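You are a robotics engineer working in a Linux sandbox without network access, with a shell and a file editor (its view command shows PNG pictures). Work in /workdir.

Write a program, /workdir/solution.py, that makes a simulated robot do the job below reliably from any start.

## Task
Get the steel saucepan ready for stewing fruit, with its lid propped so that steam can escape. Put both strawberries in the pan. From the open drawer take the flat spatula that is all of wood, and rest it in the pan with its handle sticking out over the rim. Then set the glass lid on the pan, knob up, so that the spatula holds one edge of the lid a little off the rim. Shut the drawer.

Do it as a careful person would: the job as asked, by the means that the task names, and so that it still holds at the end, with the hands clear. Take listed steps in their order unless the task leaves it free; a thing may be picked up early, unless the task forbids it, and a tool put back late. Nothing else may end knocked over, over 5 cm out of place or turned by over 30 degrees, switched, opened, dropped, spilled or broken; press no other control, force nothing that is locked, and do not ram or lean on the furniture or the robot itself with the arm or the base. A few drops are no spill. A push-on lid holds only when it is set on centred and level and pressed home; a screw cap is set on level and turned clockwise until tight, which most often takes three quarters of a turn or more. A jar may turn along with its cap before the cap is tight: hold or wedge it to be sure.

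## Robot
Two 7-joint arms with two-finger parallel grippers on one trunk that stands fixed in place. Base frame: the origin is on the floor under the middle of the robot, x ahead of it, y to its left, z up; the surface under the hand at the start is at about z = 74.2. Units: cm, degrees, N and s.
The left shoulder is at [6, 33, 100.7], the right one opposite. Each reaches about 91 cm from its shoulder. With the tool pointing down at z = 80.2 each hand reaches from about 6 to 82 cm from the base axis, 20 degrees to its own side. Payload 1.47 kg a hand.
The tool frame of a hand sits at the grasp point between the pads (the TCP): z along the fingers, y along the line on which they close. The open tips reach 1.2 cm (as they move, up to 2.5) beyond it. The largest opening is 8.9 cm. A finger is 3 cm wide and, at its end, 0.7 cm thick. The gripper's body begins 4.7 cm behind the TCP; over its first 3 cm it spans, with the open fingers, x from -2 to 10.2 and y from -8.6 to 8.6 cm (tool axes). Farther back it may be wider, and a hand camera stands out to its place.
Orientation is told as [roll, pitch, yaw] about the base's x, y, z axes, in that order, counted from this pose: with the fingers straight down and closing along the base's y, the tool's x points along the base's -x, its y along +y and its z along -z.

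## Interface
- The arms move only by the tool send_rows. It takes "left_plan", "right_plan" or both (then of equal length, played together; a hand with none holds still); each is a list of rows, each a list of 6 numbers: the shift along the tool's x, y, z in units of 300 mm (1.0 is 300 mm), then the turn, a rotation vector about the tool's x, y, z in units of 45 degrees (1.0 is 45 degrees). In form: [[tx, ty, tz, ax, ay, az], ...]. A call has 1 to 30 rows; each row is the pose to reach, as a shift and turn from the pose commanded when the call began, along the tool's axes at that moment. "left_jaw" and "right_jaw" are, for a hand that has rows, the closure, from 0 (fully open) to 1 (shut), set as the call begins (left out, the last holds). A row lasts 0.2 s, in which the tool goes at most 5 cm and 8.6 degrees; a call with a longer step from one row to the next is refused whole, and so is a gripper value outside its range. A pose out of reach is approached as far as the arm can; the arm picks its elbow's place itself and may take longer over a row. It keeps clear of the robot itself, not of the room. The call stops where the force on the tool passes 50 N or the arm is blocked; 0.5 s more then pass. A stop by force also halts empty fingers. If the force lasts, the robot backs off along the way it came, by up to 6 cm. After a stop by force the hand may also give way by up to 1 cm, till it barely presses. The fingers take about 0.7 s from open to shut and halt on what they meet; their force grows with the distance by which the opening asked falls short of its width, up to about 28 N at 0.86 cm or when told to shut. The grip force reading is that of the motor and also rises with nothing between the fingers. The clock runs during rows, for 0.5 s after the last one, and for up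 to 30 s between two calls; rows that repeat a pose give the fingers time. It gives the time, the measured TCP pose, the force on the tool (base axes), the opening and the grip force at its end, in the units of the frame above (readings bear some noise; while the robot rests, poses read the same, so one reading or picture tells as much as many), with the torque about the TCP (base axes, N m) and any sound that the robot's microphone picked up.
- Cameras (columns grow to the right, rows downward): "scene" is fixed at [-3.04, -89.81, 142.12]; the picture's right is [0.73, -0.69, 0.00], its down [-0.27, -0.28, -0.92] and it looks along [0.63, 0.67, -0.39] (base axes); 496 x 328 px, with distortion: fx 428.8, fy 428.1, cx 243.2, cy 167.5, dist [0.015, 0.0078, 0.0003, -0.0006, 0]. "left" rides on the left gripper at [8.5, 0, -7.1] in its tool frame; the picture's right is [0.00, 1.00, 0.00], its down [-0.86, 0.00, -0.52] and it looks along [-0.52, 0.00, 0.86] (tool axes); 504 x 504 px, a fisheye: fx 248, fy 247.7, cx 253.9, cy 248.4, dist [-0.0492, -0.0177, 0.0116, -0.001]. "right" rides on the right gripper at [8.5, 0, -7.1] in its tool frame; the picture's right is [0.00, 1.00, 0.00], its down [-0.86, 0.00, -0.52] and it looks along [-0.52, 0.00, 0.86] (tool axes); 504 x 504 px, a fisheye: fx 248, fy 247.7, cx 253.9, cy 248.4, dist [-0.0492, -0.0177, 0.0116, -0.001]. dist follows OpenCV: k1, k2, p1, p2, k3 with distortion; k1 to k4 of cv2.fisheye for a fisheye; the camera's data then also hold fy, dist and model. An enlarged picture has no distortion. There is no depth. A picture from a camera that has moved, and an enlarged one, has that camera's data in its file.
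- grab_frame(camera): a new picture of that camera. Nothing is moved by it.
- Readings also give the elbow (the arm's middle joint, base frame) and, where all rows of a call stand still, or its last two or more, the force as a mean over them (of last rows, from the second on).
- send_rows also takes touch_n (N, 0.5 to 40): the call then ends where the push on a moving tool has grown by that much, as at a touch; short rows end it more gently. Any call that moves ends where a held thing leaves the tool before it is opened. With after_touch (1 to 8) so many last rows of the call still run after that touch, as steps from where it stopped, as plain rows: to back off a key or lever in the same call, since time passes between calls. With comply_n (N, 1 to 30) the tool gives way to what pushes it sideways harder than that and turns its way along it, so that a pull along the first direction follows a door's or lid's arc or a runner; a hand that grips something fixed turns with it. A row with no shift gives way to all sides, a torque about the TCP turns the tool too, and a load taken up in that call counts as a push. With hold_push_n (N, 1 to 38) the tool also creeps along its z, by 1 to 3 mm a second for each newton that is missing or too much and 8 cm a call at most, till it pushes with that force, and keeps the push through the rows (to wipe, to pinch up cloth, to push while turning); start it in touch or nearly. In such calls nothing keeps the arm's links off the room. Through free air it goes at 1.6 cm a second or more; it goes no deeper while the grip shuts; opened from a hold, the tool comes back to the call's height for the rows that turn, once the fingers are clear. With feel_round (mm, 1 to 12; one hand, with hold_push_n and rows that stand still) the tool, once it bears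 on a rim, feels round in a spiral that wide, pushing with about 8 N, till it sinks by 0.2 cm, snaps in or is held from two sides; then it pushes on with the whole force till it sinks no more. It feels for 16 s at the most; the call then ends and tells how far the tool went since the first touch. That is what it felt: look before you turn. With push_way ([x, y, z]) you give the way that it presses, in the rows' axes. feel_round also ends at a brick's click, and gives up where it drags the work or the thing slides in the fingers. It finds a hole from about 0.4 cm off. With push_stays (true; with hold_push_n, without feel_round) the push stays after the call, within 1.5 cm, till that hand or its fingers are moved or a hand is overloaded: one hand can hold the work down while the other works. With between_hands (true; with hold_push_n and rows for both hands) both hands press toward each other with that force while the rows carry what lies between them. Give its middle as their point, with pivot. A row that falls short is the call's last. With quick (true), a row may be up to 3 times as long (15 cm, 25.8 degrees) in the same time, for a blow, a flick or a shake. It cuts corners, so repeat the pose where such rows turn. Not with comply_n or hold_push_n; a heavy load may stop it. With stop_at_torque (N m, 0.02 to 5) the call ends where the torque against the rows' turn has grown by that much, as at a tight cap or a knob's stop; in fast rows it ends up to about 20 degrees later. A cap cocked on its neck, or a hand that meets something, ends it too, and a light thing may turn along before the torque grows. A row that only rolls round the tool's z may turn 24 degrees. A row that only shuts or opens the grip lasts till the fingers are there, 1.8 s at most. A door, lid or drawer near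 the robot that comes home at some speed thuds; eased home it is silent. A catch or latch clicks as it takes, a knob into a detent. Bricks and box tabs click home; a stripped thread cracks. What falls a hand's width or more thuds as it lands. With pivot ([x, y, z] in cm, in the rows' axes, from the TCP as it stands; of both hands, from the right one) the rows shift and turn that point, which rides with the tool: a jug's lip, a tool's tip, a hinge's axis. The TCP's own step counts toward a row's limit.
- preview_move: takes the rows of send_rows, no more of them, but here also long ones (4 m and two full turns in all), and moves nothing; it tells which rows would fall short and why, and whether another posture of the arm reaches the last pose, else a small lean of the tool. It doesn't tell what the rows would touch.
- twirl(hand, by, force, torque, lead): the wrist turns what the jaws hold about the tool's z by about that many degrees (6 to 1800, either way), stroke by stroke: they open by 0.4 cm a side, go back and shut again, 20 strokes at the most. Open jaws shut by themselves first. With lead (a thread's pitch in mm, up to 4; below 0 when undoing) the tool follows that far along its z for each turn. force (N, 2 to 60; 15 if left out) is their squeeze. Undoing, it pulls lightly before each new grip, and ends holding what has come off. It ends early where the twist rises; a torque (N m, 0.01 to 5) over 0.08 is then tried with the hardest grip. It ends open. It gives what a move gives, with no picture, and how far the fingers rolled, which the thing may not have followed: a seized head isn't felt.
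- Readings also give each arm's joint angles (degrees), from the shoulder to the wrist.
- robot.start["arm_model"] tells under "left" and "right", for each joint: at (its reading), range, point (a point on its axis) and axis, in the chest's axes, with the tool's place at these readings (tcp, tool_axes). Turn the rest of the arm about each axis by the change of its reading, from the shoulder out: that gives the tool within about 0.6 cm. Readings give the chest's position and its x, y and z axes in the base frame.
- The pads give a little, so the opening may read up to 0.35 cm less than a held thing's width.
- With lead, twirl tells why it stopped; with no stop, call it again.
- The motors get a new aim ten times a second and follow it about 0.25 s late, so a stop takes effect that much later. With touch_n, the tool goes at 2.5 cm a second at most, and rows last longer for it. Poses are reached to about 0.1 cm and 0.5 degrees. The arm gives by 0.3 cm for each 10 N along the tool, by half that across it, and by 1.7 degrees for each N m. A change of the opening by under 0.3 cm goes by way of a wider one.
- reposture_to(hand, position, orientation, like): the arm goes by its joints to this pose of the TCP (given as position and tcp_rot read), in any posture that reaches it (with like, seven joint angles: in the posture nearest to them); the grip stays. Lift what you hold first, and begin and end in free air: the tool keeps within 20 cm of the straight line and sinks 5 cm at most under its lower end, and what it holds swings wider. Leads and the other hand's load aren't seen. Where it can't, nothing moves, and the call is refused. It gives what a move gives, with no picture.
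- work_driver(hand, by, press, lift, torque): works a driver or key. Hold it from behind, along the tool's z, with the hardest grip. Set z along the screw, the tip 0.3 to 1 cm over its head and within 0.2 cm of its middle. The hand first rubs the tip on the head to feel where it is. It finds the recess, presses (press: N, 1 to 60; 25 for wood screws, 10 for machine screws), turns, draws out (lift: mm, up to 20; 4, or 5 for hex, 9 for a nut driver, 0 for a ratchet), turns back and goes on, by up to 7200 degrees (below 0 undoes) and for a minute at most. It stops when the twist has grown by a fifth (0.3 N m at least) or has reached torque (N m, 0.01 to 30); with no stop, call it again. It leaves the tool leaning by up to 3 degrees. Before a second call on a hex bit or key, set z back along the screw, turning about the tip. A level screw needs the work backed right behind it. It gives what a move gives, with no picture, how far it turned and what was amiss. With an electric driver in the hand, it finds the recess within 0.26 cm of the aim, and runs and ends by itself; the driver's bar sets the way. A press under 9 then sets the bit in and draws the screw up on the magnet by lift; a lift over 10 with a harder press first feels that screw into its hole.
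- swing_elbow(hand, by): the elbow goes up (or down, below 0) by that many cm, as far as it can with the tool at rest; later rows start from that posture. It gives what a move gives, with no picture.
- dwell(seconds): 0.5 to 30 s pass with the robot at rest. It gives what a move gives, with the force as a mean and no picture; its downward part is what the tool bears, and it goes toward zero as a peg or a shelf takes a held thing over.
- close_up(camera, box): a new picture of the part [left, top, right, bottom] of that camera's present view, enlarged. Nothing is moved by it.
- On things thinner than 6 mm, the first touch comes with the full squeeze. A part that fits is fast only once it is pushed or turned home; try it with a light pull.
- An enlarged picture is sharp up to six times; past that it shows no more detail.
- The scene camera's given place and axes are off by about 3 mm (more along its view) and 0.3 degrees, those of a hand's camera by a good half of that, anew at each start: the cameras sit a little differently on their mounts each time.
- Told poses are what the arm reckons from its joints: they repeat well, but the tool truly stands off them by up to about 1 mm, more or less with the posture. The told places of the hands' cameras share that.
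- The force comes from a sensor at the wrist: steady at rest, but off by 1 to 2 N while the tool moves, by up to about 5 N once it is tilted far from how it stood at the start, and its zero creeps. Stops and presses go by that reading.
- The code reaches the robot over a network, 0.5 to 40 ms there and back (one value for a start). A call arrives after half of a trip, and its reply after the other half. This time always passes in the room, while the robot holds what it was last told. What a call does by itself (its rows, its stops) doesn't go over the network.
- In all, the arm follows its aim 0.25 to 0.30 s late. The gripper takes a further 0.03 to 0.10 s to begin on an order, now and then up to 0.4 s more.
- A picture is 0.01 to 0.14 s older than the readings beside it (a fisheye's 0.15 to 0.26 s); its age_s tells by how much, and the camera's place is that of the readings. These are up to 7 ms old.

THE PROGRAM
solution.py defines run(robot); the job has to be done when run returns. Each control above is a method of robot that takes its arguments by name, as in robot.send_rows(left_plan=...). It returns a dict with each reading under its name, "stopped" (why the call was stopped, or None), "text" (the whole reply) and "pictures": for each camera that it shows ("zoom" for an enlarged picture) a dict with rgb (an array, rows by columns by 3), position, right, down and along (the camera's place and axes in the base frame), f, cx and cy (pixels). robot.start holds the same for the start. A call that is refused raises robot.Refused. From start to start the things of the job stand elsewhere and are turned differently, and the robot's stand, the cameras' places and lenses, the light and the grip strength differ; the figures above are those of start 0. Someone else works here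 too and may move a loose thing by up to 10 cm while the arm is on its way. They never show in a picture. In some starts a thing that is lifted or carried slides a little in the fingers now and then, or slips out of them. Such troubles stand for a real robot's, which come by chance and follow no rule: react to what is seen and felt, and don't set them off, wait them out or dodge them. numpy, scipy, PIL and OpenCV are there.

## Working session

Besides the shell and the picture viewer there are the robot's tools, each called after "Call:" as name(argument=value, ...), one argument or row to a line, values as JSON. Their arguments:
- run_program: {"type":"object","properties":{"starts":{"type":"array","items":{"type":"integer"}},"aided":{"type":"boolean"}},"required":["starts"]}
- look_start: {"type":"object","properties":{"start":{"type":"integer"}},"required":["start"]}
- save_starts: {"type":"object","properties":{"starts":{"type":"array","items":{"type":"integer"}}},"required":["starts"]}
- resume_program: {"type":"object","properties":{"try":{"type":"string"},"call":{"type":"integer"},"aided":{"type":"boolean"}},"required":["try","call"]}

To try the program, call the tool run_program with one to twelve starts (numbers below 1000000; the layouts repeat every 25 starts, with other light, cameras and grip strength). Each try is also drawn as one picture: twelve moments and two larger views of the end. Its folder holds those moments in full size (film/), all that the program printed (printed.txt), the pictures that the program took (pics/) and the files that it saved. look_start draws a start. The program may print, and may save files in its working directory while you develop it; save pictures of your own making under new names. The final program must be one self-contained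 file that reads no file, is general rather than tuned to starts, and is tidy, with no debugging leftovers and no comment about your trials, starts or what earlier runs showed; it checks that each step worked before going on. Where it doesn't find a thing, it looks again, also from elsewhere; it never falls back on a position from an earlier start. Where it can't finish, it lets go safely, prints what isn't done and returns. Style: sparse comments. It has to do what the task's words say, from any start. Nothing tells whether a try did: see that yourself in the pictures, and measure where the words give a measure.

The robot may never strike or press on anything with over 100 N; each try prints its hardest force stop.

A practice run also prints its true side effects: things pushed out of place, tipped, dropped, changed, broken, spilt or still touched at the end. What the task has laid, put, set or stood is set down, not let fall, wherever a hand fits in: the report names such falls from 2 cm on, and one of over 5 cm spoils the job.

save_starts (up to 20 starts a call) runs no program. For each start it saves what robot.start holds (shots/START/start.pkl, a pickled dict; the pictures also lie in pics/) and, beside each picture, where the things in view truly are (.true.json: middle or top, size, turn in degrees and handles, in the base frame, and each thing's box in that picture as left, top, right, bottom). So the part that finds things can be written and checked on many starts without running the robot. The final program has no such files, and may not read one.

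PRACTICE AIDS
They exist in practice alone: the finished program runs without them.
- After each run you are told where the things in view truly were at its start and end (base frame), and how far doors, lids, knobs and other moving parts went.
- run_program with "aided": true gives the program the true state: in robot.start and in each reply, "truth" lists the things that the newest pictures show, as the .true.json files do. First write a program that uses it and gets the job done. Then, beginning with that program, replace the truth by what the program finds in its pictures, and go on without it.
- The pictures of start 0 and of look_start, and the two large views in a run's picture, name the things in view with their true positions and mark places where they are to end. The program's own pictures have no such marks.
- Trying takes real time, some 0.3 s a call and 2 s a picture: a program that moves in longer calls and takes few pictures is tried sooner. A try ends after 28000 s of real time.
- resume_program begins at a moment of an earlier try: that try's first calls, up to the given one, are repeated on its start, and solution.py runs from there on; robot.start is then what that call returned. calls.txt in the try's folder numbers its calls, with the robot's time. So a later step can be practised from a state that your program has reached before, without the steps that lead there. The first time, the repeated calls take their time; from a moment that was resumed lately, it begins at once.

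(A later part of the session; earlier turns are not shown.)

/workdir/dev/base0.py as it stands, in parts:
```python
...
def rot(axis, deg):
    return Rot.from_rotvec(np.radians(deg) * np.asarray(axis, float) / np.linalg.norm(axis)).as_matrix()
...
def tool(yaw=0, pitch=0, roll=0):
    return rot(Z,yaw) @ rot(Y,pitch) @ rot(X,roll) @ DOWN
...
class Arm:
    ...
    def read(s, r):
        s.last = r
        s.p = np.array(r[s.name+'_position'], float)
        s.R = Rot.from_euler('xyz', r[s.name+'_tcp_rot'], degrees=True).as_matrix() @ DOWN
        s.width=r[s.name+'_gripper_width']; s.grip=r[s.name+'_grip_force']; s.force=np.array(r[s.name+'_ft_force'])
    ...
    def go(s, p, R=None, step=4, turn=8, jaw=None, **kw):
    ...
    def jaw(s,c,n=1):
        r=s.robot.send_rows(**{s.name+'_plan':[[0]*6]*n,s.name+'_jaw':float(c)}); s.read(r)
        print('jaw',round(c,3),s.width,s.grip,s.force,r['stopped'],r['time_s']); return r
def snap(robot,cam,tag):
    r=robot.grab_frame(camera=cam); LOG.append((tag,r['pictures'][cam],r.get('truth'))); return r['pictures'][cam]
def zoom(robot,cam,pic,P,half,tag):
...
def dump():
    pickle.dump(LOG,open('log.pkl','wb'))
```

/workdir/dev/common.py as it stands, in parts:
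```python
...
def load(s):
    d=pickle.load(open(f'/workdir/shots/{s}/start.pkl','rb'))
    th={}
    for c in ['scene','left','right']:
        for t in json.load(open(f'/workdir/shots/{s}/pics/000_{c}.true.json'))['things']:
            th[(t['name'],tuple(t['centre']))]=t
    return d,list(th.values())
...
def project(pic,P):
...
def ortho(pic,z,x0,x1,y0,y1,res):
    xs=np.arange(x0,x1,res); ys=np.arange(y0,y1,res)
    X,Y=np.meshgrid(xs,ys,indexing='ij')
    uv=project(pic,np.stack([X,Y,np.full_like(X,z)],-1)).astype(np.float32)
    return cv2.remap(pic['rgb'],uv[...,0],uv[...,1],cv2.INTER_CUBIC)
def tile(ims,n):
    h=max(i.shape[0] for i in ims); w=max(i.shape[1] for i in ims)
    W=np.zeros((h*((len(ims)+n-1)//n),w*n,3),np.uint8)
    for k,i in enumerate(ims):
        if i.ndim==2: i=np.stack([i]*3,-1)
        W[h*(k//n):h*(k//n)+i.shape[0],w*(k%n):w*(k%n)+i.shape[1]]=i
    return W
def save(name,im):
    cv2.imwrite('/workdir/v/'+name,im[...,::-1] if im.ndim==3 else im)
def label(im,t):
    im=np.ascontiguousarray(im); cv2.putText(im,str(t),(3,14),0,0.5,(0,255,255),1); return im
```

Call:
run_program(
  starts=[14],
  aided=true,
)

```text
start 14: the program ran to its end; ended at 26 s after 37 calls; force stops 0; side effects: none; picture: runs/004_start14/film.png
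truly, at the start (base frame, cm): strawberry middle [78.3, 39.8, 92.6], turned -47.0 degrees; saucepan middle [72.5, -13.9, 95.9], turned -32.0 degrees; strawberry middle [76.3, 48.1, 92.3], turned -18.0 degrees; wooden spatula middle [50.6, -26.2, 74.8], turned -178.0 degrees; centre top drawer middle [50.7, -0.7, 76.5], slid to 30.0 (shut 0.0, open 46.0); saucepan lid middle [69.2, -52.7, 93.9], turned 3.0 degrees
truly, at the end (base frame, cm): strawberry middle [78.3, 39.8, 92.6], turned -47.0 degrees; saucepan middle [72.5, -13.9, 95.9], turned -32.0 degrees; strawberry middle [76.3, 48.1, 92.3], turned -18.0 degrees; wooden spatula middle [50.6, -26.2, 74.8], turned -178.0 degrees; centre top drawer middle [50.7, -0.7, 76.5], slid to 30.0 (shut 0.0, open 46.0); saucepan lid middle [69.2, -52.7, 93.9], turned 3.0 degrees; turner middle [54.0, 30.0, 75.2], turned 0.0 degrees
truly, parts that move: centre top drawer slides from 0 (shut) to 460 (open) mm: 300 at the start, 300 to 300 on the way, 300 at the end
time_s: 3.1
left_position: [49.99, 54.99, 112.04]
left_tcp_rot: [0.1, 0.2, 179.9]
left_ft_force: [0.5, 0.1, -0.4]
left_ft_torque: [0.0, 0.07, 0.0]
left_gripper_width: 8.87
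left_grip_force: 0.1
left_joint angles: [-40.9, 3.8, 15.1, 87.3, -0.9, 88.8, -26.0]
left_elbow: [12.2, 36.61, 129.6]
right_position: [28.94, -13.76, 128.99]
right_tcp_rot: [0.0, 0.0, 0.0]
right_ft_force: [0.1, 0.3, 0.2]
right_ft_torque: [-0.05, 0.04, 0.0]
right_gripper_width: 8.87
right_grip_force: 0.1
right_joint angles: [46.4, -17.6, -4.2, 78.4, -1.5, 119.2, -138.3]
right_elbow: [3.61, -36.09, 130.2]
chest position: [-0.01, 0.01, 100.7]
chest axes: [[1.0, 0.0001, 0.0], [-0.0001, 1.0, 0.0], [0.0, 0.0, 1.0]]
go left [ 50.  55. 112.] -> [ 50.02  55.02 112.01] [0.0, -0.3, -179.7] F [0.8 0.2 0.3] w 8.87 0.1 None t 3.8 [-40.7, 4.3, 15.0, 86.8, -1.2, 89.3, -25.4]
go left [ 50.  55. 112.] -> [ 50.    54.98 111.91] [0.0, 0.1, 174.1] F [ 0.3  0.3 -0.3] w 8.87 0.2 None t 4.6 [-40.9, 3.9, 15.0, 87.5, -0.9, 88.7, -31.8]
go left [ 50.  55. 112.] -> [ 50.    55.   112.03] [0.0, 0.1, 174.1] F [ 0.4  0.2 -0.4] w 8.87 0.3 None t 5.4 [-40.9, 3.9, 15.0, 87.3, -0.9, 88.8, -31.7]
jaw 0 8.87 0.0 [ 0.2  0.5 -0.3] None 6.2
jaw 1 0.0 22.5 [ 0.3  0.2 -0.4] None 7.6
go left [ 50.  55. 112.] -> [ 50.01  54.99 112.01] [0.1, 0.1, 179.8] F [0.2 0.  0.1] w 0.0 23.0 None t 8.4 [-40.6, 3.9, 14.7, 87.3, -0.9, 88.8, -26.1]
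go left [ 50.  55. 112.] -> [ 49.97  55.09 112.04] [0.0, 0.0, 84.4] F [ 0.3  0.1 -0.2] w 0.0 22.1 None t 11.4 [-41.3, 4.0, 15.5, 87.2, -1.1, 88.9, -121.5]
go left [ 50.  55. 112.] -> [ 50.01  54.91 112.02] [0.0, 0.0, 83.9] F [ 0.4  0.3 -0.4] w 0.0 22.3 None t 12.2 [-41.2, 3.9, 15.6, 87.4, -1.1, 88.9, -121.8]
jaw 0 8.87 0.0 [ 0.4  0.2 -0.2] None 13.8
jaw 0.5 4.39 0.0 [-0.1 -0.1 -0.3] None 15.0
jaw 0.62 3.43 0.0 [ 0.3 -0.1 -0.3] None 16.0
jaw 0.8 1.84 0.1 [ 0.4  0.1 -0.6] None 17.3
jaw 1 0.0 21.0 [ 0.3 -0.1 -0.3] None 18.3
go left [ 50.  55. 112.] -> [ 50.01  55.03 111.97] [0.0, -0.2, -180.0] F [ 0.1  0.  -0.2] w 0.0 21.2 None t 21.6 [-36.9, 4.1, 10.9, 87.0, -0.9, 89.1, -25.9]
go left [ 50.  55. 112.] -> [ 49.98  55.02 112.  ] [0.1, 0.0, -95.6] F [0.3 0.  0. ] w 0.0 21.4 None t 24.3 [-33.3, 3.8, 7.0, 87.4, -0.5, 88.8, 58.1]
go left [ 50.  55. 112.] -> [ 49.99  54.93 111.98] [0.0, 0.0, -95.7] F [ 0.  -0.4  0. ] w 0.0 21.1 None t 25.1 [-33.3, 3.7, 7.1, 87.4, -0.5, 88.8, 58.1]
jaw 0.5 4.45 0.1 [ 0.2  0.1 -0.3] None 26.3
```

```bash
cd /workdir/dev && cat > gview.py <<'E'
from common import *
L=pickle.load(open('../runs/004_start14/log.pkl','rb'))
ims=[]
for t,p,_ in L:
    if t!='g': continue
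    P,R,w=p['pose']
    d=R.T@(P-p['position'])
    ax=0 if abs(d[1])>abs(d[0]) else 1
    print(t,np.round(d,1),w)
    res=0.06
    a=np.arange(-13,13,res); b=np.arange(-22,4,res)
    A,B=np.meshgrid(a,b)
    uv=project(p,P+A[...,None]*R[:,ax]+B[...,None]*R[:,2]).astype(np.float32)
    im=cv2.remap(p['rgb'],uv[...,0],uv[...,1],cv2.INTER_CUBIC)
    im=(255*(im/255.)**0.7).astype(np.uint8)
    for u in range(-12,13,2):
        for v in range(-22,4,2):
            cv2.circle(im,(int((u+13)/res),int((v+22)/res)),2 if u%10==0 and v%10==0 else 1,(255,0,0) if u==0 or v==0 else (0,200,0),-1)
    ims.append(label(im,f'{"xy"[ax]} {w}'))
save('a.png',tile(ims,4))
E
python3 gview.py
```

```text
g [ 0.  42.6  9.4] 8.87
g [ 0.  42.6  9.4] 0.0
g [42.7 -0.2  9.4] 8.87
g [42.7 -0.2  9.4] 4.39
g [42.7 -0.2  9.4] 3.43
g [42.7 -0.2  9.4] 1.84
g [42.7 -0.2  9.4] 0.0
g [-42.6  -0.    9.4] 4.45
```

View /workdir/v/a.png

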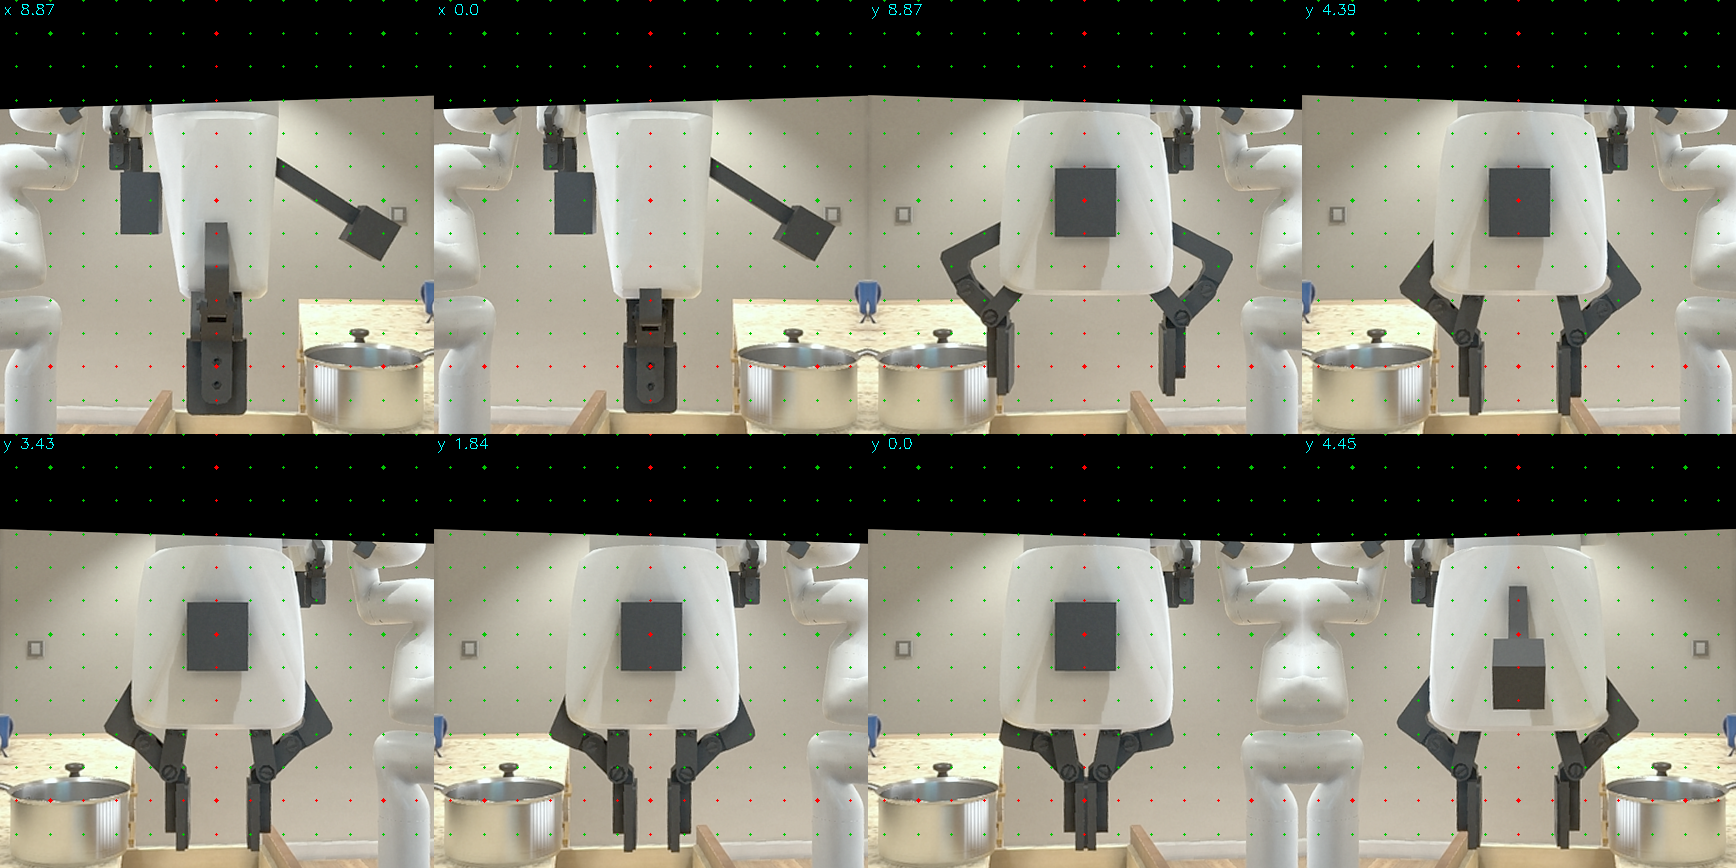

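```bash
cd /workdir; cat dev/base0.py - > solution.py <<'E'
def run(robot):
    T={}
    for t in robot.start['truth']: T.setdefault(t['name'],[]).append(t)
    L,A=Arm(robot,'left'),Arm(robot,'right')
    sc=robot.start['pictures']['scene']
    p=T['saucepan'][0]; a=np.radians(p['yaw']); pot=np.array(p['centre'])-8.3*np.array([np.cos(a),np.sin(a),0])
    lid=np.array(T['saucepan lid'][0]['centre']); c=np.array(T['centre top drawer'][0]['centre'])
    zoom(robot,'scene',sc,pot,12,'pot'); zoom(robot,'scene',sc,c+[-8,-35,6],22,'drawer')
    L.read(robot.reposture_to(hand='left',position=[40,50,120],orientation=[0,0,180],like=[-20,0,0,80,0,90,0]))
    A.read(robot.reposture_to(hand='right',position=[45,-25,120],orientation=[0,0,180],like=[10,0,0,80,0,90,0]))
    snap(robot,'right','over')
    A.jaw(1)
    snap(robot,'right','over')
    def probe(x,y,z0,z1,tag,yaw=180):
        A.go([x,y,max(A.p[2],z0+6)],tool(yaw)); A.go([x,y,z0+2.5],tool(yaw))
        r=A.go([x,y,z1+2.5],tool(yaw),step=.3,touch_n=3)
        print('PROBE',tag,A.p[2]-2.5,A.force,r['stopped'])
        A.go([x,y,max(z0+8,100)],tool(yaw))
        return r
    r=probe(c[0]+12,c[1]-28,93,89,'counter'); print(r['text'])
    A.go(A.p+[0,0,10])
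    probe(pot[0]-8.5,pot[1],101,97,'rim')
    probe(pot[0]-3.9,pot[1],93.5,90.5,'floor')
    A.go([pot[0]-5,pot[1],118],tool(180)); p=snap(robot,'right','pot'); zoom(robot,'right',p,pot+[0,0,3],12,'pot')
    A.go([lid[0]-5,lid[1],112],tool(180)); p=snap(robot,'right','lid'); zoom(robot,'right',p,lid,12,'lid')
    probe(lid[0],lid[1],98,95,'knob')
    A.go([lid[0]-14,lid[1],110],tool(180)); A.go([lid[0]-14,lid[1],110],tool(0,-75)@rot(Z,180)); A.jaw(0)
    A.go([lid[0]-12,lid[1],102],tool(0,-75)@rot(Z,180))
    p=snap(robot,'right','lid'); zoom(robot,'right',p,lid,12,'lidside')
    A.go([lid[0]-14,lid[1],112]);A.jaw(1)
    probe(c[0]-19.5,c[1]-28,89,82,'front')
    probe(c[0]-8,c[1]-36.5,87,80,'side')
    probe(c[0]-8,c[1]-30.5,77,73,'dfloor')
    p=snap(robot,'right','drawer')
    b=T['strawberry'][0]; P=np.array(b['centre'])
    print(b)
    R=tool(0,-20)@rot(Z,180)@rot(Z,-b['yaw'])
    G=P-R[:,2]*0.7
    L.go(G+[0,0,10],R,jaw=0.35); L.go(G+[0,0,10],R); snap(robot,'left','berry')
    L.go(G,R,step=1); snap(robot,'left','berry')
    for w in np.arange(3.9,2.6,-.1):
        r=L.jaw(1-w/8.87)
        if L.grip>12: break
    print(r['text'])
    L.go(G+[0,0,5],R,step=1); snap(robot,'left','berry')
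    L.go(G,R,step=1); L.jaw(.4); L.go(G+[0,0,10],R)
    dump()
E
```

```text
(no output)
```

Call:
run_program(
  starts=[14],
  aided=true,
)

```text
start 14: the program ran to its end; ended at 99 s after 74 calls; force stops 1, the hardest at 50 N; side effects: none; picture: runs/005_start14/film.png
truly, at the start (base frame, cm): strawberry middle [78.3, 39.8, 92.6], turned -47.0 degrees; saucepan middle [72.5, -13.9, 95.9], turned -32.0 degrees; strawberry middle [76.3, 48.1, 92.3], turned -18.0 degrees; wooden spatula middle [50.6, -26.2, 74.8], turned -178.0 degrees; centre top drawer middle [50.7, -0.7, 76.5], slid to 30.0 (shut 0.0, open 46.0); saucepan lid middle [69.2, -52.7, 93.9], turned 3.0 degrees
truly, at the end (base frame, cm): strawberry middle [77.8, 40.6, 92.1], turned -42.0 degrees; saucepan middle [72.5, -13.9, 95.9], turned -32.0 degrees; strawberry middle [76.3, 48.1, 92.3], turned -18.0 degrees; wooden spatula middle [50.9, -26.2, 74.8], turned -178.0 degrees; centre top drawer middle [51.0, -0.7, 76.5], slid to 29.7 (shut 0.0, open 46.0); saucepan lid middle [69.2, -52.7, 93.9], turned 3.0 degrees; kitchen scale tare button middle [93.4, 52.5, 92.9], slid to -0.0 (shut 0.0, open 0.2); cereal bowl middle [97.0, 26.3, 94.4], turned -90.0 degrees; pastry brush middle [54.3, -19.0, 74.8], turned 0.0 degrees; kitchen scale middle [102.0, 58.0, 91.9], turned -90.0 degrees; tongs middle [54.9, -7.5, 75.7], turned 0.0 degrees; turner middle [54.3, 30.0, 75.2], turned 0.0 degrees; whisk middle [54.3, 20.0, 76.9], turned 0.0 degrees; slotted spoon middle [54.3, 2.0, 75.4], turned 0.0 degrees; blender middle [120.0, 32.0, 98.5], turned -90.0 degrees; kitchen timer middle [120.0, 48.0, 92.7], turned -90.0 degrees
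truly, parts that move: centre top drawer slides from 0 (shut) to 460 (open) mm: 300 at the start, 297 to 300 on the way, 297 at the end; portable cooktop heat dial turns from 210 (shut) to 0 (open) degrees: 210 at the start, 210 to 210 on the way, 210 at the end; toaster browning dial turns from 0 (shut) to 250 (open) degrees: 100 at the start, 100 to 100 on the way, 100 at the end; wide top drawer slides from 0 (shut) to 460 (open) mm: 0 at the start, 0 to 0 on the way, 0 at the end; kitchen scale tare button slides from 0 (shut) to 2 (open) mm: -0 at the start, -0 to -0 on the way, -0 at the end; dial turns from 0 (shut) to 355 (open) degrees: 0 at the start, 0 to 0 on the way, 0 at the end
_top_z': [91.0, 94.2]}
go left [ 78.06  39.8  103.26] -> [ 78.05  39.66 103.23] [-14.9, 13.5, 131.0] F [ 0.4  0.5 -0.9] w 5.81 0.1 None t 76.4 [-2.3, 37.1, -6.0, 61.1, 6.8, 62.2, -55.9]
go left [ 78.06  39.8  103.26] -> [ 78.11  39.78 103.31] [-15.0, 13.6, 131.0] F [0.4 0.6 0. ] w 5.81 0.0 None t 77.2 [-2.4, 37.2, -6.0, 60.7, 6.8, 62.3, -55.9]
go left [78.06 39.8  93.26] -> [77.96 39.76 94.14] [-14.8, 13.7, 131.4] F [-4.9 -1.2 10.1] w 5.92 3.0 None t 80.0 [-2.3, 38.0, -5.2, 74.5, 7.3, 47.9, -56.6]
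jaw 0.56 4.05 2.0 [-4.  -1.9 10.2] None 81.0
jaw 0.572 3.88 1.7 [-2.5 -2.3  8.4] None 82.3
jaw 0.583 3.88 1.8 [-2.5 -2.2  8. ] None 83.1
jaw 0.594 3.71 2.3 [-1.5 -1.7  9.1] None 84.4
jaw 0.605 3.4 2.9 [-1.5 -1.2 10.2] None 85.4
jaw 0.617 3.6 2.8 [-3.1 -1.7  9.1] None 86.7
jaw 0.628 3.47 2.2 [-2.4 -1.1  9.6] None 87.7
jaw 0.639 3.37 4.2 [-1.2 -0.3  9.5] None 88.5
jaw 0.651 3.37 4.3 [-1.2 -0.5  9.7] None 89.2
jaw 0.662 3.23 4.4 [-0.3 -0.2  9.4] None 90.2
jaw 0.673 3.16 6.0 [-1.1 -0.7 10.4] None 91.2
jaw 0.684 3.13 7.3 [-1.8 -1.  10.5] None 91.9
jaw 0.696 3.09 10.4 [-1.6 -0.7 10.6] None 92.7
time_s: 92.7
left_position: [78.11, 39.76, 94.25]
left_tcp_rot: [-15.1, 13.9, 131.3]
left_ft_force: [-1.6, -0.7, 10.6]
left_mean force: [-1.99, -0.88, 10.68]
left_ft_torque: [-0.11, 0.25, -0.01]
left_gripper_width: 3.09
left_grip_force: 10.4
left_joint angles: [-2.4, 38.0, -5.1, 74.4, 7.2, 47.6, -56.7]
left_elbow: [28.09, 34.4, 120.6]
right_position: [42.7, -31.24, 100.04]
right_tcp_rot: [-0.2, -0.1, -179.8]
right_ft_force: [-0.2, 0.1, -0.1]
right_mean force: [0.03, 0.13, 0.05]
right_ft_torque: [-0.01, 0.0, 0.0]
right_gripper_width: 0.0
right_grip_force: 22.4
right_joint angles: [-35.8, -25.4, 33.1, 131.7, 14.5, 70.7, -10.5]
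right_elbow: [0.71, -25.71, 129.1]
left joints allow a turn about the tool's z of: [140.0, -250.0]
chest position: [-0.04, -0.02, 100.7]
chest axes: [[1.0, 0.0, 0.0003], [0.0, 1.0, 0.0002], [-0.0003, -0.0002, 1.0]]
stops so far: 1, the hardest at 50 N
go left [78.06 39.8  98.26] -> [77.95 39.85 97.3 ] [-14.8, 13.1, 131.4] F [ 0.2  0.  -0.4] w 3.09 9.4 None t 94.3 [-2.3, 37.2, -5.4, 70.5, 6.4, 53.1, -55.9]
go left [78.06 39.8  93.26] -> [78.1  39.86 94.21] [-14.9, 13.3, 131.3] F [-3.9  0.  10.6] w 3.09 10.5 None t 95.9 [-2.4, 38.4, -5.0, 73.5, 6.5, 48.5, -56.3]
jaw 0.4 5.37 0.0 [0.4 0.5 2.2] None 97.5
go left [ 78.06  39.8  103.26] -> [ 78.04  39.7  102.26] [-14.8, 13.8, 131.3] F [0.5 0.3 0.6] w 5.37 0.0 None t 98.8 [-3.1, 36.8, -4.7, 63.1, 6.1, 60.3, -55.4]
```

```bash
cd /workdir; grep -B1 PROBE runs/005_start14/printed.txt | cut -c1-260; grep -v None runs/005_start14/printed.txt | grep '^go' | grep -v touch| cut -c1-300; cd dev; python3 -c "
from common import *
L=pickle.load(open('../runs/005_start14/log.pkl','rb'))
save('a.png',tile([label(p['rgb'].copy(),t) for t,p,_ in L[:2]+L[3:8]+L[9:]],4))
"
```

```text
go right [ 62.7 -28.7  91.5] -> [ 62.75 -28.72  93.43] [-0.1, 0.0, 180.0] F [-0.1 -0.1  0.4] w 0.0 22.2 stopped in row 10 (right hand): the force on the tool changed by as much as was asked; the commanded pose now lies on the row's line, as far along as the to
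PROBE counter 90.93 [-0.1 -0.1  0.4] stopped in row 10 (right hand): the force on the tool changed by as much as was asked; the commanded pose now lies on the row's line, as far along as the tool got
--
go right [56.96 -9.5  99.5 ] -> [ 56.98  -9.54 102.72] [-0.2, 0.0, 179.9] F [ 0.2 -0.1  0.6] w 0.0 22.5 stopped in row 5 (right hand): the force on the tool changed by as much as was asked; the commanded pose now lies on the row's line, as far along as the too
PROBE rim 100.22 [ 0.2 -0.1  0.6] stopped in row 5 (right hand): the force on the tool changed by as much as was asked; the commanded pose now lies on the row's line, as far along as the tool got
--
go right [61.56 -9.5  93.  ] -> [61.53 -9.46 93.89] [-0.2, 0.0, 180.0] F [ 0.1 -0.2  0.6] w 0.0 23.0 stopped in row 9 (right hand): the force on the tool changed by as much as was asked; the commanded pose now lies on the row's line, as far along as the tool g
PROBE floor 91.39 [ 0.1 -0.2  0.6] stopped in row 9 (right hand): the force on the tool changed by as much as was asked; the commanded pose now lies on the row's line, as far along as the tool got
--
go right [ 69.2 -52.7  97.5] -> [ 69.14 -52.73  99.25] [0.1, 0.1, 180.0] F [-0.1  0.   0.4] w 0.0 22.7 stopped in row 7 (right hand): the force on the tool changed by as much as was asked; the commanded pose now lies on the row's line, as far along as the tool
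PROBE knob 96.75 [-0.1  0.   0.4] stopped in row 7 (right hand): the force on the tool changed by as much as was asked; the commanded pose now lies on the row's line, as far along as the tool got
--
go right [ 31.2 -28.7  84.5] -> [ 31.19 -28.61  88.95] [-0.3, -0.2, -179.7] F [-0.5 -0.3  0.5] w 0.0 22.1 stopped in row 11 (right hand): the force on the tool changed by as much as was asked; the commanded pose now lies on the row's line, as far along as the 
PROBE front 86.45 [-0.5 -0.3  0.5] stopped in row 11 (right hand): the force on the tool changed by as much as was asked; the commanded pose now lies on the row's line, as far along as the tool got
--
go right [ 42.7 -37.2  82.5] -> [ 42.68 -37.14  85.97] [-0.1, 0.0, 179.9] F [-0.3  0.   0.7] w 0.0 22.8 stopped in row 14 (right hand): the force on the tool changed by as much as was asked; the commanded pose now lies on the row's line, as far along as the to
PROBE side 83.47 [-0.3  0.   0.7] stopped in row 14 (right hand): the force on the tool changed by as much as was asked; the commanded pose now lies on the row's line, as far along as the tool got
--
go right [ 42.7 -31.2  75.5] -> [ 42.58 -31.19  80.03] [-0.1, -0.5, -179.8] F [0.2 0.1 0.1] w 0.0 22.9 stopped in row 2 (right hand): the force on the tool changed by as much as was asked; the commanded pose now lies on the row's line, as far along as the tool
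PROBE dfloor 77.53 [0.2 0.1 0.1] stopped in row 2 (right hand): the force on the tool changed by as much as was asked; the commanded pose now lies on the row's line, as far along as the tool got
go right [ 62.7 -28.7  91.5] -> [ 62.75 -28.72  93.43] [-0.1, 0.0, 180.0] F [-0.1 -0.1  0.4] w 0.0 22.2 stopped in row 10 (right hand): the force on the tool changed by as much as was asked; the commanded pose now lies on the row's line, as far along as the tool got t 14.9 [1.5, 20.5, 3.3, 95.8, -1.
go right [56.96 -9.5  99.5 ] -> [ 56.98  -9.54 102.72] [-0.2, 0.0, 179.9] F [ 0.2 -0.1  0.6] w 0.0 22.5 stopped in row 5 (right hand): the force on the tool changed by as much as was asked; the commanded pose now lies on the row's line, as far along as the tool got t 21.7 [16.7, 16.7, 9.6, 86.1, -2.
go right [61.56 -9.5  93.  ] -> [61.53 -9.46 93.89] [-0.2, 0.0, 180.0] F [ 0.1 -0.2  0.6] w 0.0 23.0 stopped in row 9 (right hand): the force on the tool changed by as much as was asked; the commanded pose now lies on the row's line, as far along as the tool got t 27.6 [16.2, 27.4, 8.7, 85.0, -4.2, 
go right [ 69.2 -52.7  97.5] -> [ 69.14 -52.73  99.25] [0.1, 0.1, 180.0] F [-0.1  0.   0.4] w 0.0 22.7 stopped in row 7 (right hand): the force on the tool changed by as much as was asked; the commanded pose now lies on the row's line, as far along as the tool got t 39.4 [-16.0, 43.1, -2.6, 50.8, 1.
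go right [ 31.2 -28.7  84.5] -> [ 31.19 -28.61  88.95] [-0.3, -0.2, -179.7] F [-0.5 -0.3  0.5] w 0.0 22.1 stopped in row 11 (right hand): the force on the tool changed by as much as was asked; the commanded pose now lies on the row's line, as far along as the tool got t 59.5 [-27.6, -48.0, 37.3, 162
go right [ 42.7 -37.2  82.5] -> [ 42.68 -37.14  85.97] [-0.1, 0.0, 179.9] F [-0.3  0.   0.7] w 0.0 22.8 stopped in row 14 (right hand): the force on the tool changed by as much as was asked; the commanded pose now lies on the row's line, as far along as the tool got t 66.6 [-42.2, -11.7, 36.0, 146.5
go right [ 42.7 -31.2  79.5] -> [ 42.58 -31.17  80.03] [-0.1, -0.5, -179.7] F [0.1 1.  1.5] w 0.0 22.8 stopped in row 6 (right hand): the force on the tool passed its limit at 50 N (the readings are from after the stop); the commanded pose is now the measured one t 71.0 [-39.8, -0.9, 42.8, 149.5, 1.
go right [ 42.7 -31.2  75.5] -> [ 42.58 -31.19  80.03] [-0.1, -0.5, -179.8] F [0.2 0.1 0.1] w 0.0 22.9 stopped in row 2 (right hand): the force on the tool changed by as much as was asked; the commanded pose now lies on the row's line, as far along as the tool got t 72.0 [-39.7, -1.0, 42.7, 149.5, 1
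```

View /workdir/v/a.png

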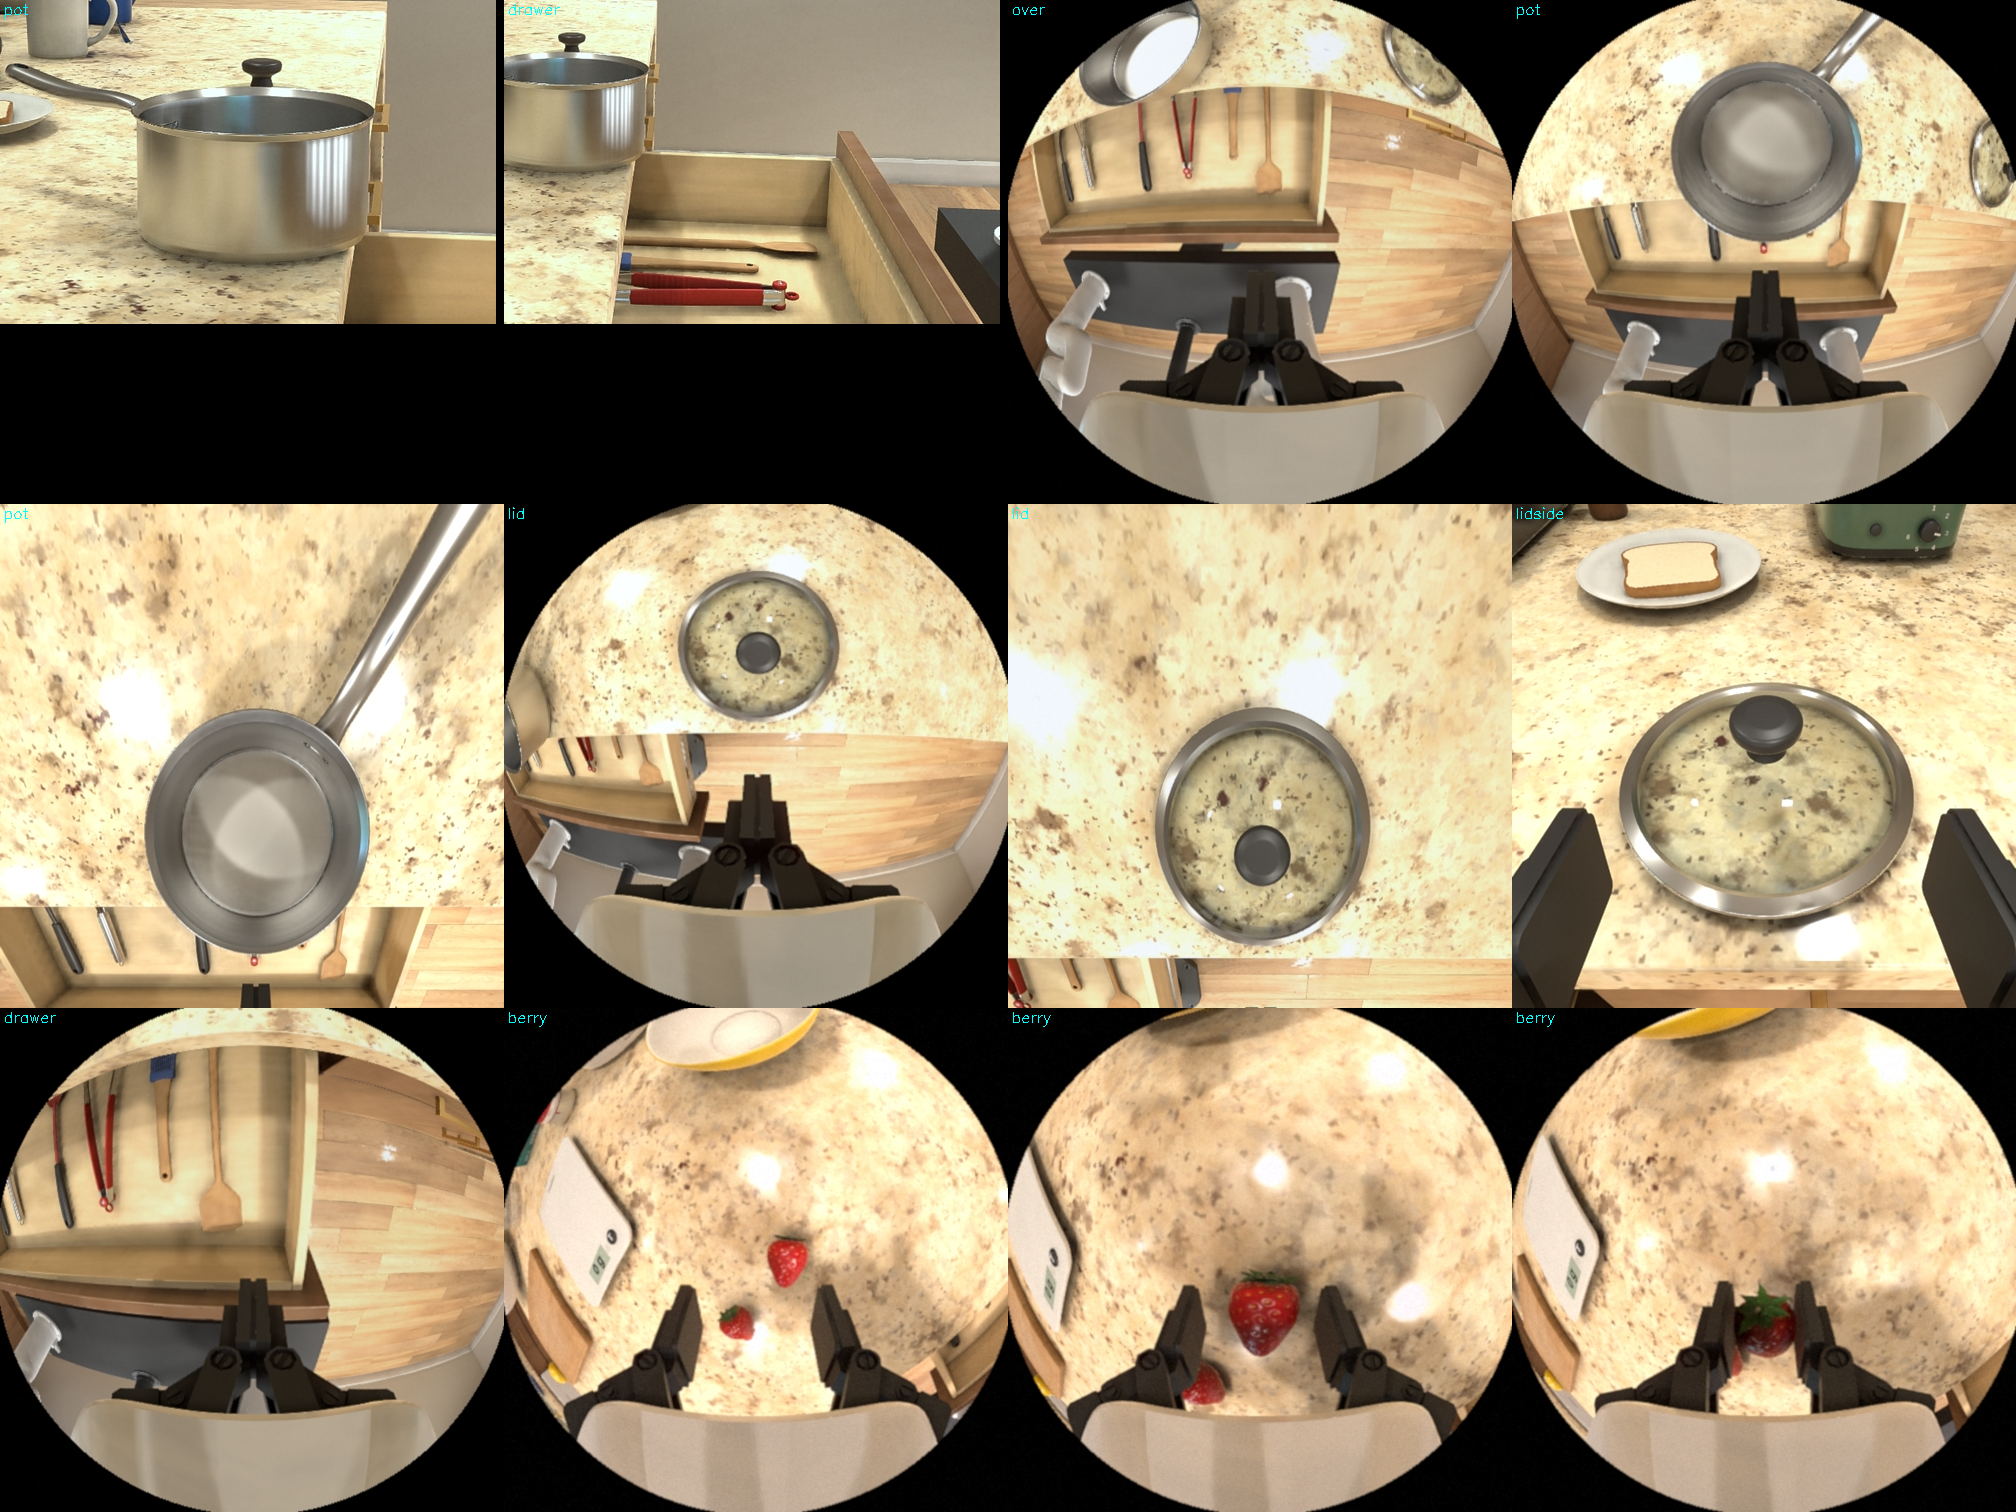

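```bash
cd /workdir/dev; cat > m.py <<'E'
from common import *
L=pickle.load(open('../runs/005_start14/log.pkl','rb'))
c=np.array([50.7,-0.7])
def grid(p,z,x0,x1,y0,y1,res,o=c,st=2):
    im=ortho(p,z,o[0]+x0,o[0]+x1,o[1]+y0,o[1]+y1,res)
    for u in range(int(np.ceil(x0/st))*st,x1,st):
        for v in range(int(np.ceil(y0/st))*st,y1,st):
            cv2.circle(im,(int((v-y0)/res),int((u-x0)/res)),1,(0,0,255) if u%10==0 or v%10==0 else (0,200,0),-1)
    return label(im,f'z{z} x{x0} y{y0}')
print([t for t,_,_ in L])
ims=[grid(L[3][1],91,-26,12,-44,-12,.07),grid(L[3][1],86.5,-26,12,-44,-12,.07),grid(L[3][1],83.5,-26,12,-44,-12,.07),grid(L[3][1],74.2,-26,12,-44,-12,.07)]
pot=np.array([72.5,-13.9])-8.3*np.array([np.cos(np.radians(-32)),np.sin(np.radians(-32))])
ims+= [grid(L[5][1],100.2,-11,11,-11,11,.048,pot,1),grid(L[5][1],91.4,-11,11,-11,11,.048,pot,1),grid(L[7][1],92,-11,11,-11,11,.048,np.array([69.2,-52.7]),1),grid(L[9][1],92,-11,11,-11,11,.048,np.array([69.2,-52.7]),1)]
save('a.png',tile(ims,4))
# side profiles
def prof(p,P,res,w,z0,z1,ax=None):
    d=P-p['position'][:2]; d/=np.linalg.norm(d); e=np.array([d[1],-d[0]]) if ax is None else np.array(ax)
    A,B=np.meshgrid(np.arange(-w,w,res),np.arange(z1,z0,-res))
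    uv=project(p,np.stack([P[0]+A*e[0],P[1]+A*e[1],B],-1)).astype(np.float32)
    im=cv2.remap(p['rgb'],uv[...,0],uv[...,1],cv2.INTER_CUBIC)
    for u in range(-w,w):
        for v in range(z0,z1): cv2.circle(im,(int((u+w)/res),int((z1-v)/res)),1,(0,0,255) if u%5==0 or v%5==0 else (0,200,0),-1)
    return im
L2=pickle.load(open('../runs/003_start8/log.pkl','rb'))
save('b.png',tile([prof(L2[1][1],np.array([59.9,-27.6]),.025,12,88,99),prof(L[1][1],np.array([45,-26.2]),.025,12,72,79,[1,0])],2))
E
python3 m.py
```

```text
['pot', 'drawer', 'over', 'over', 'pot', 'pot', 'lid', 'lid', 'lid', 'lidside', 'drawer', 'berry', 'berry', 'berry']
```

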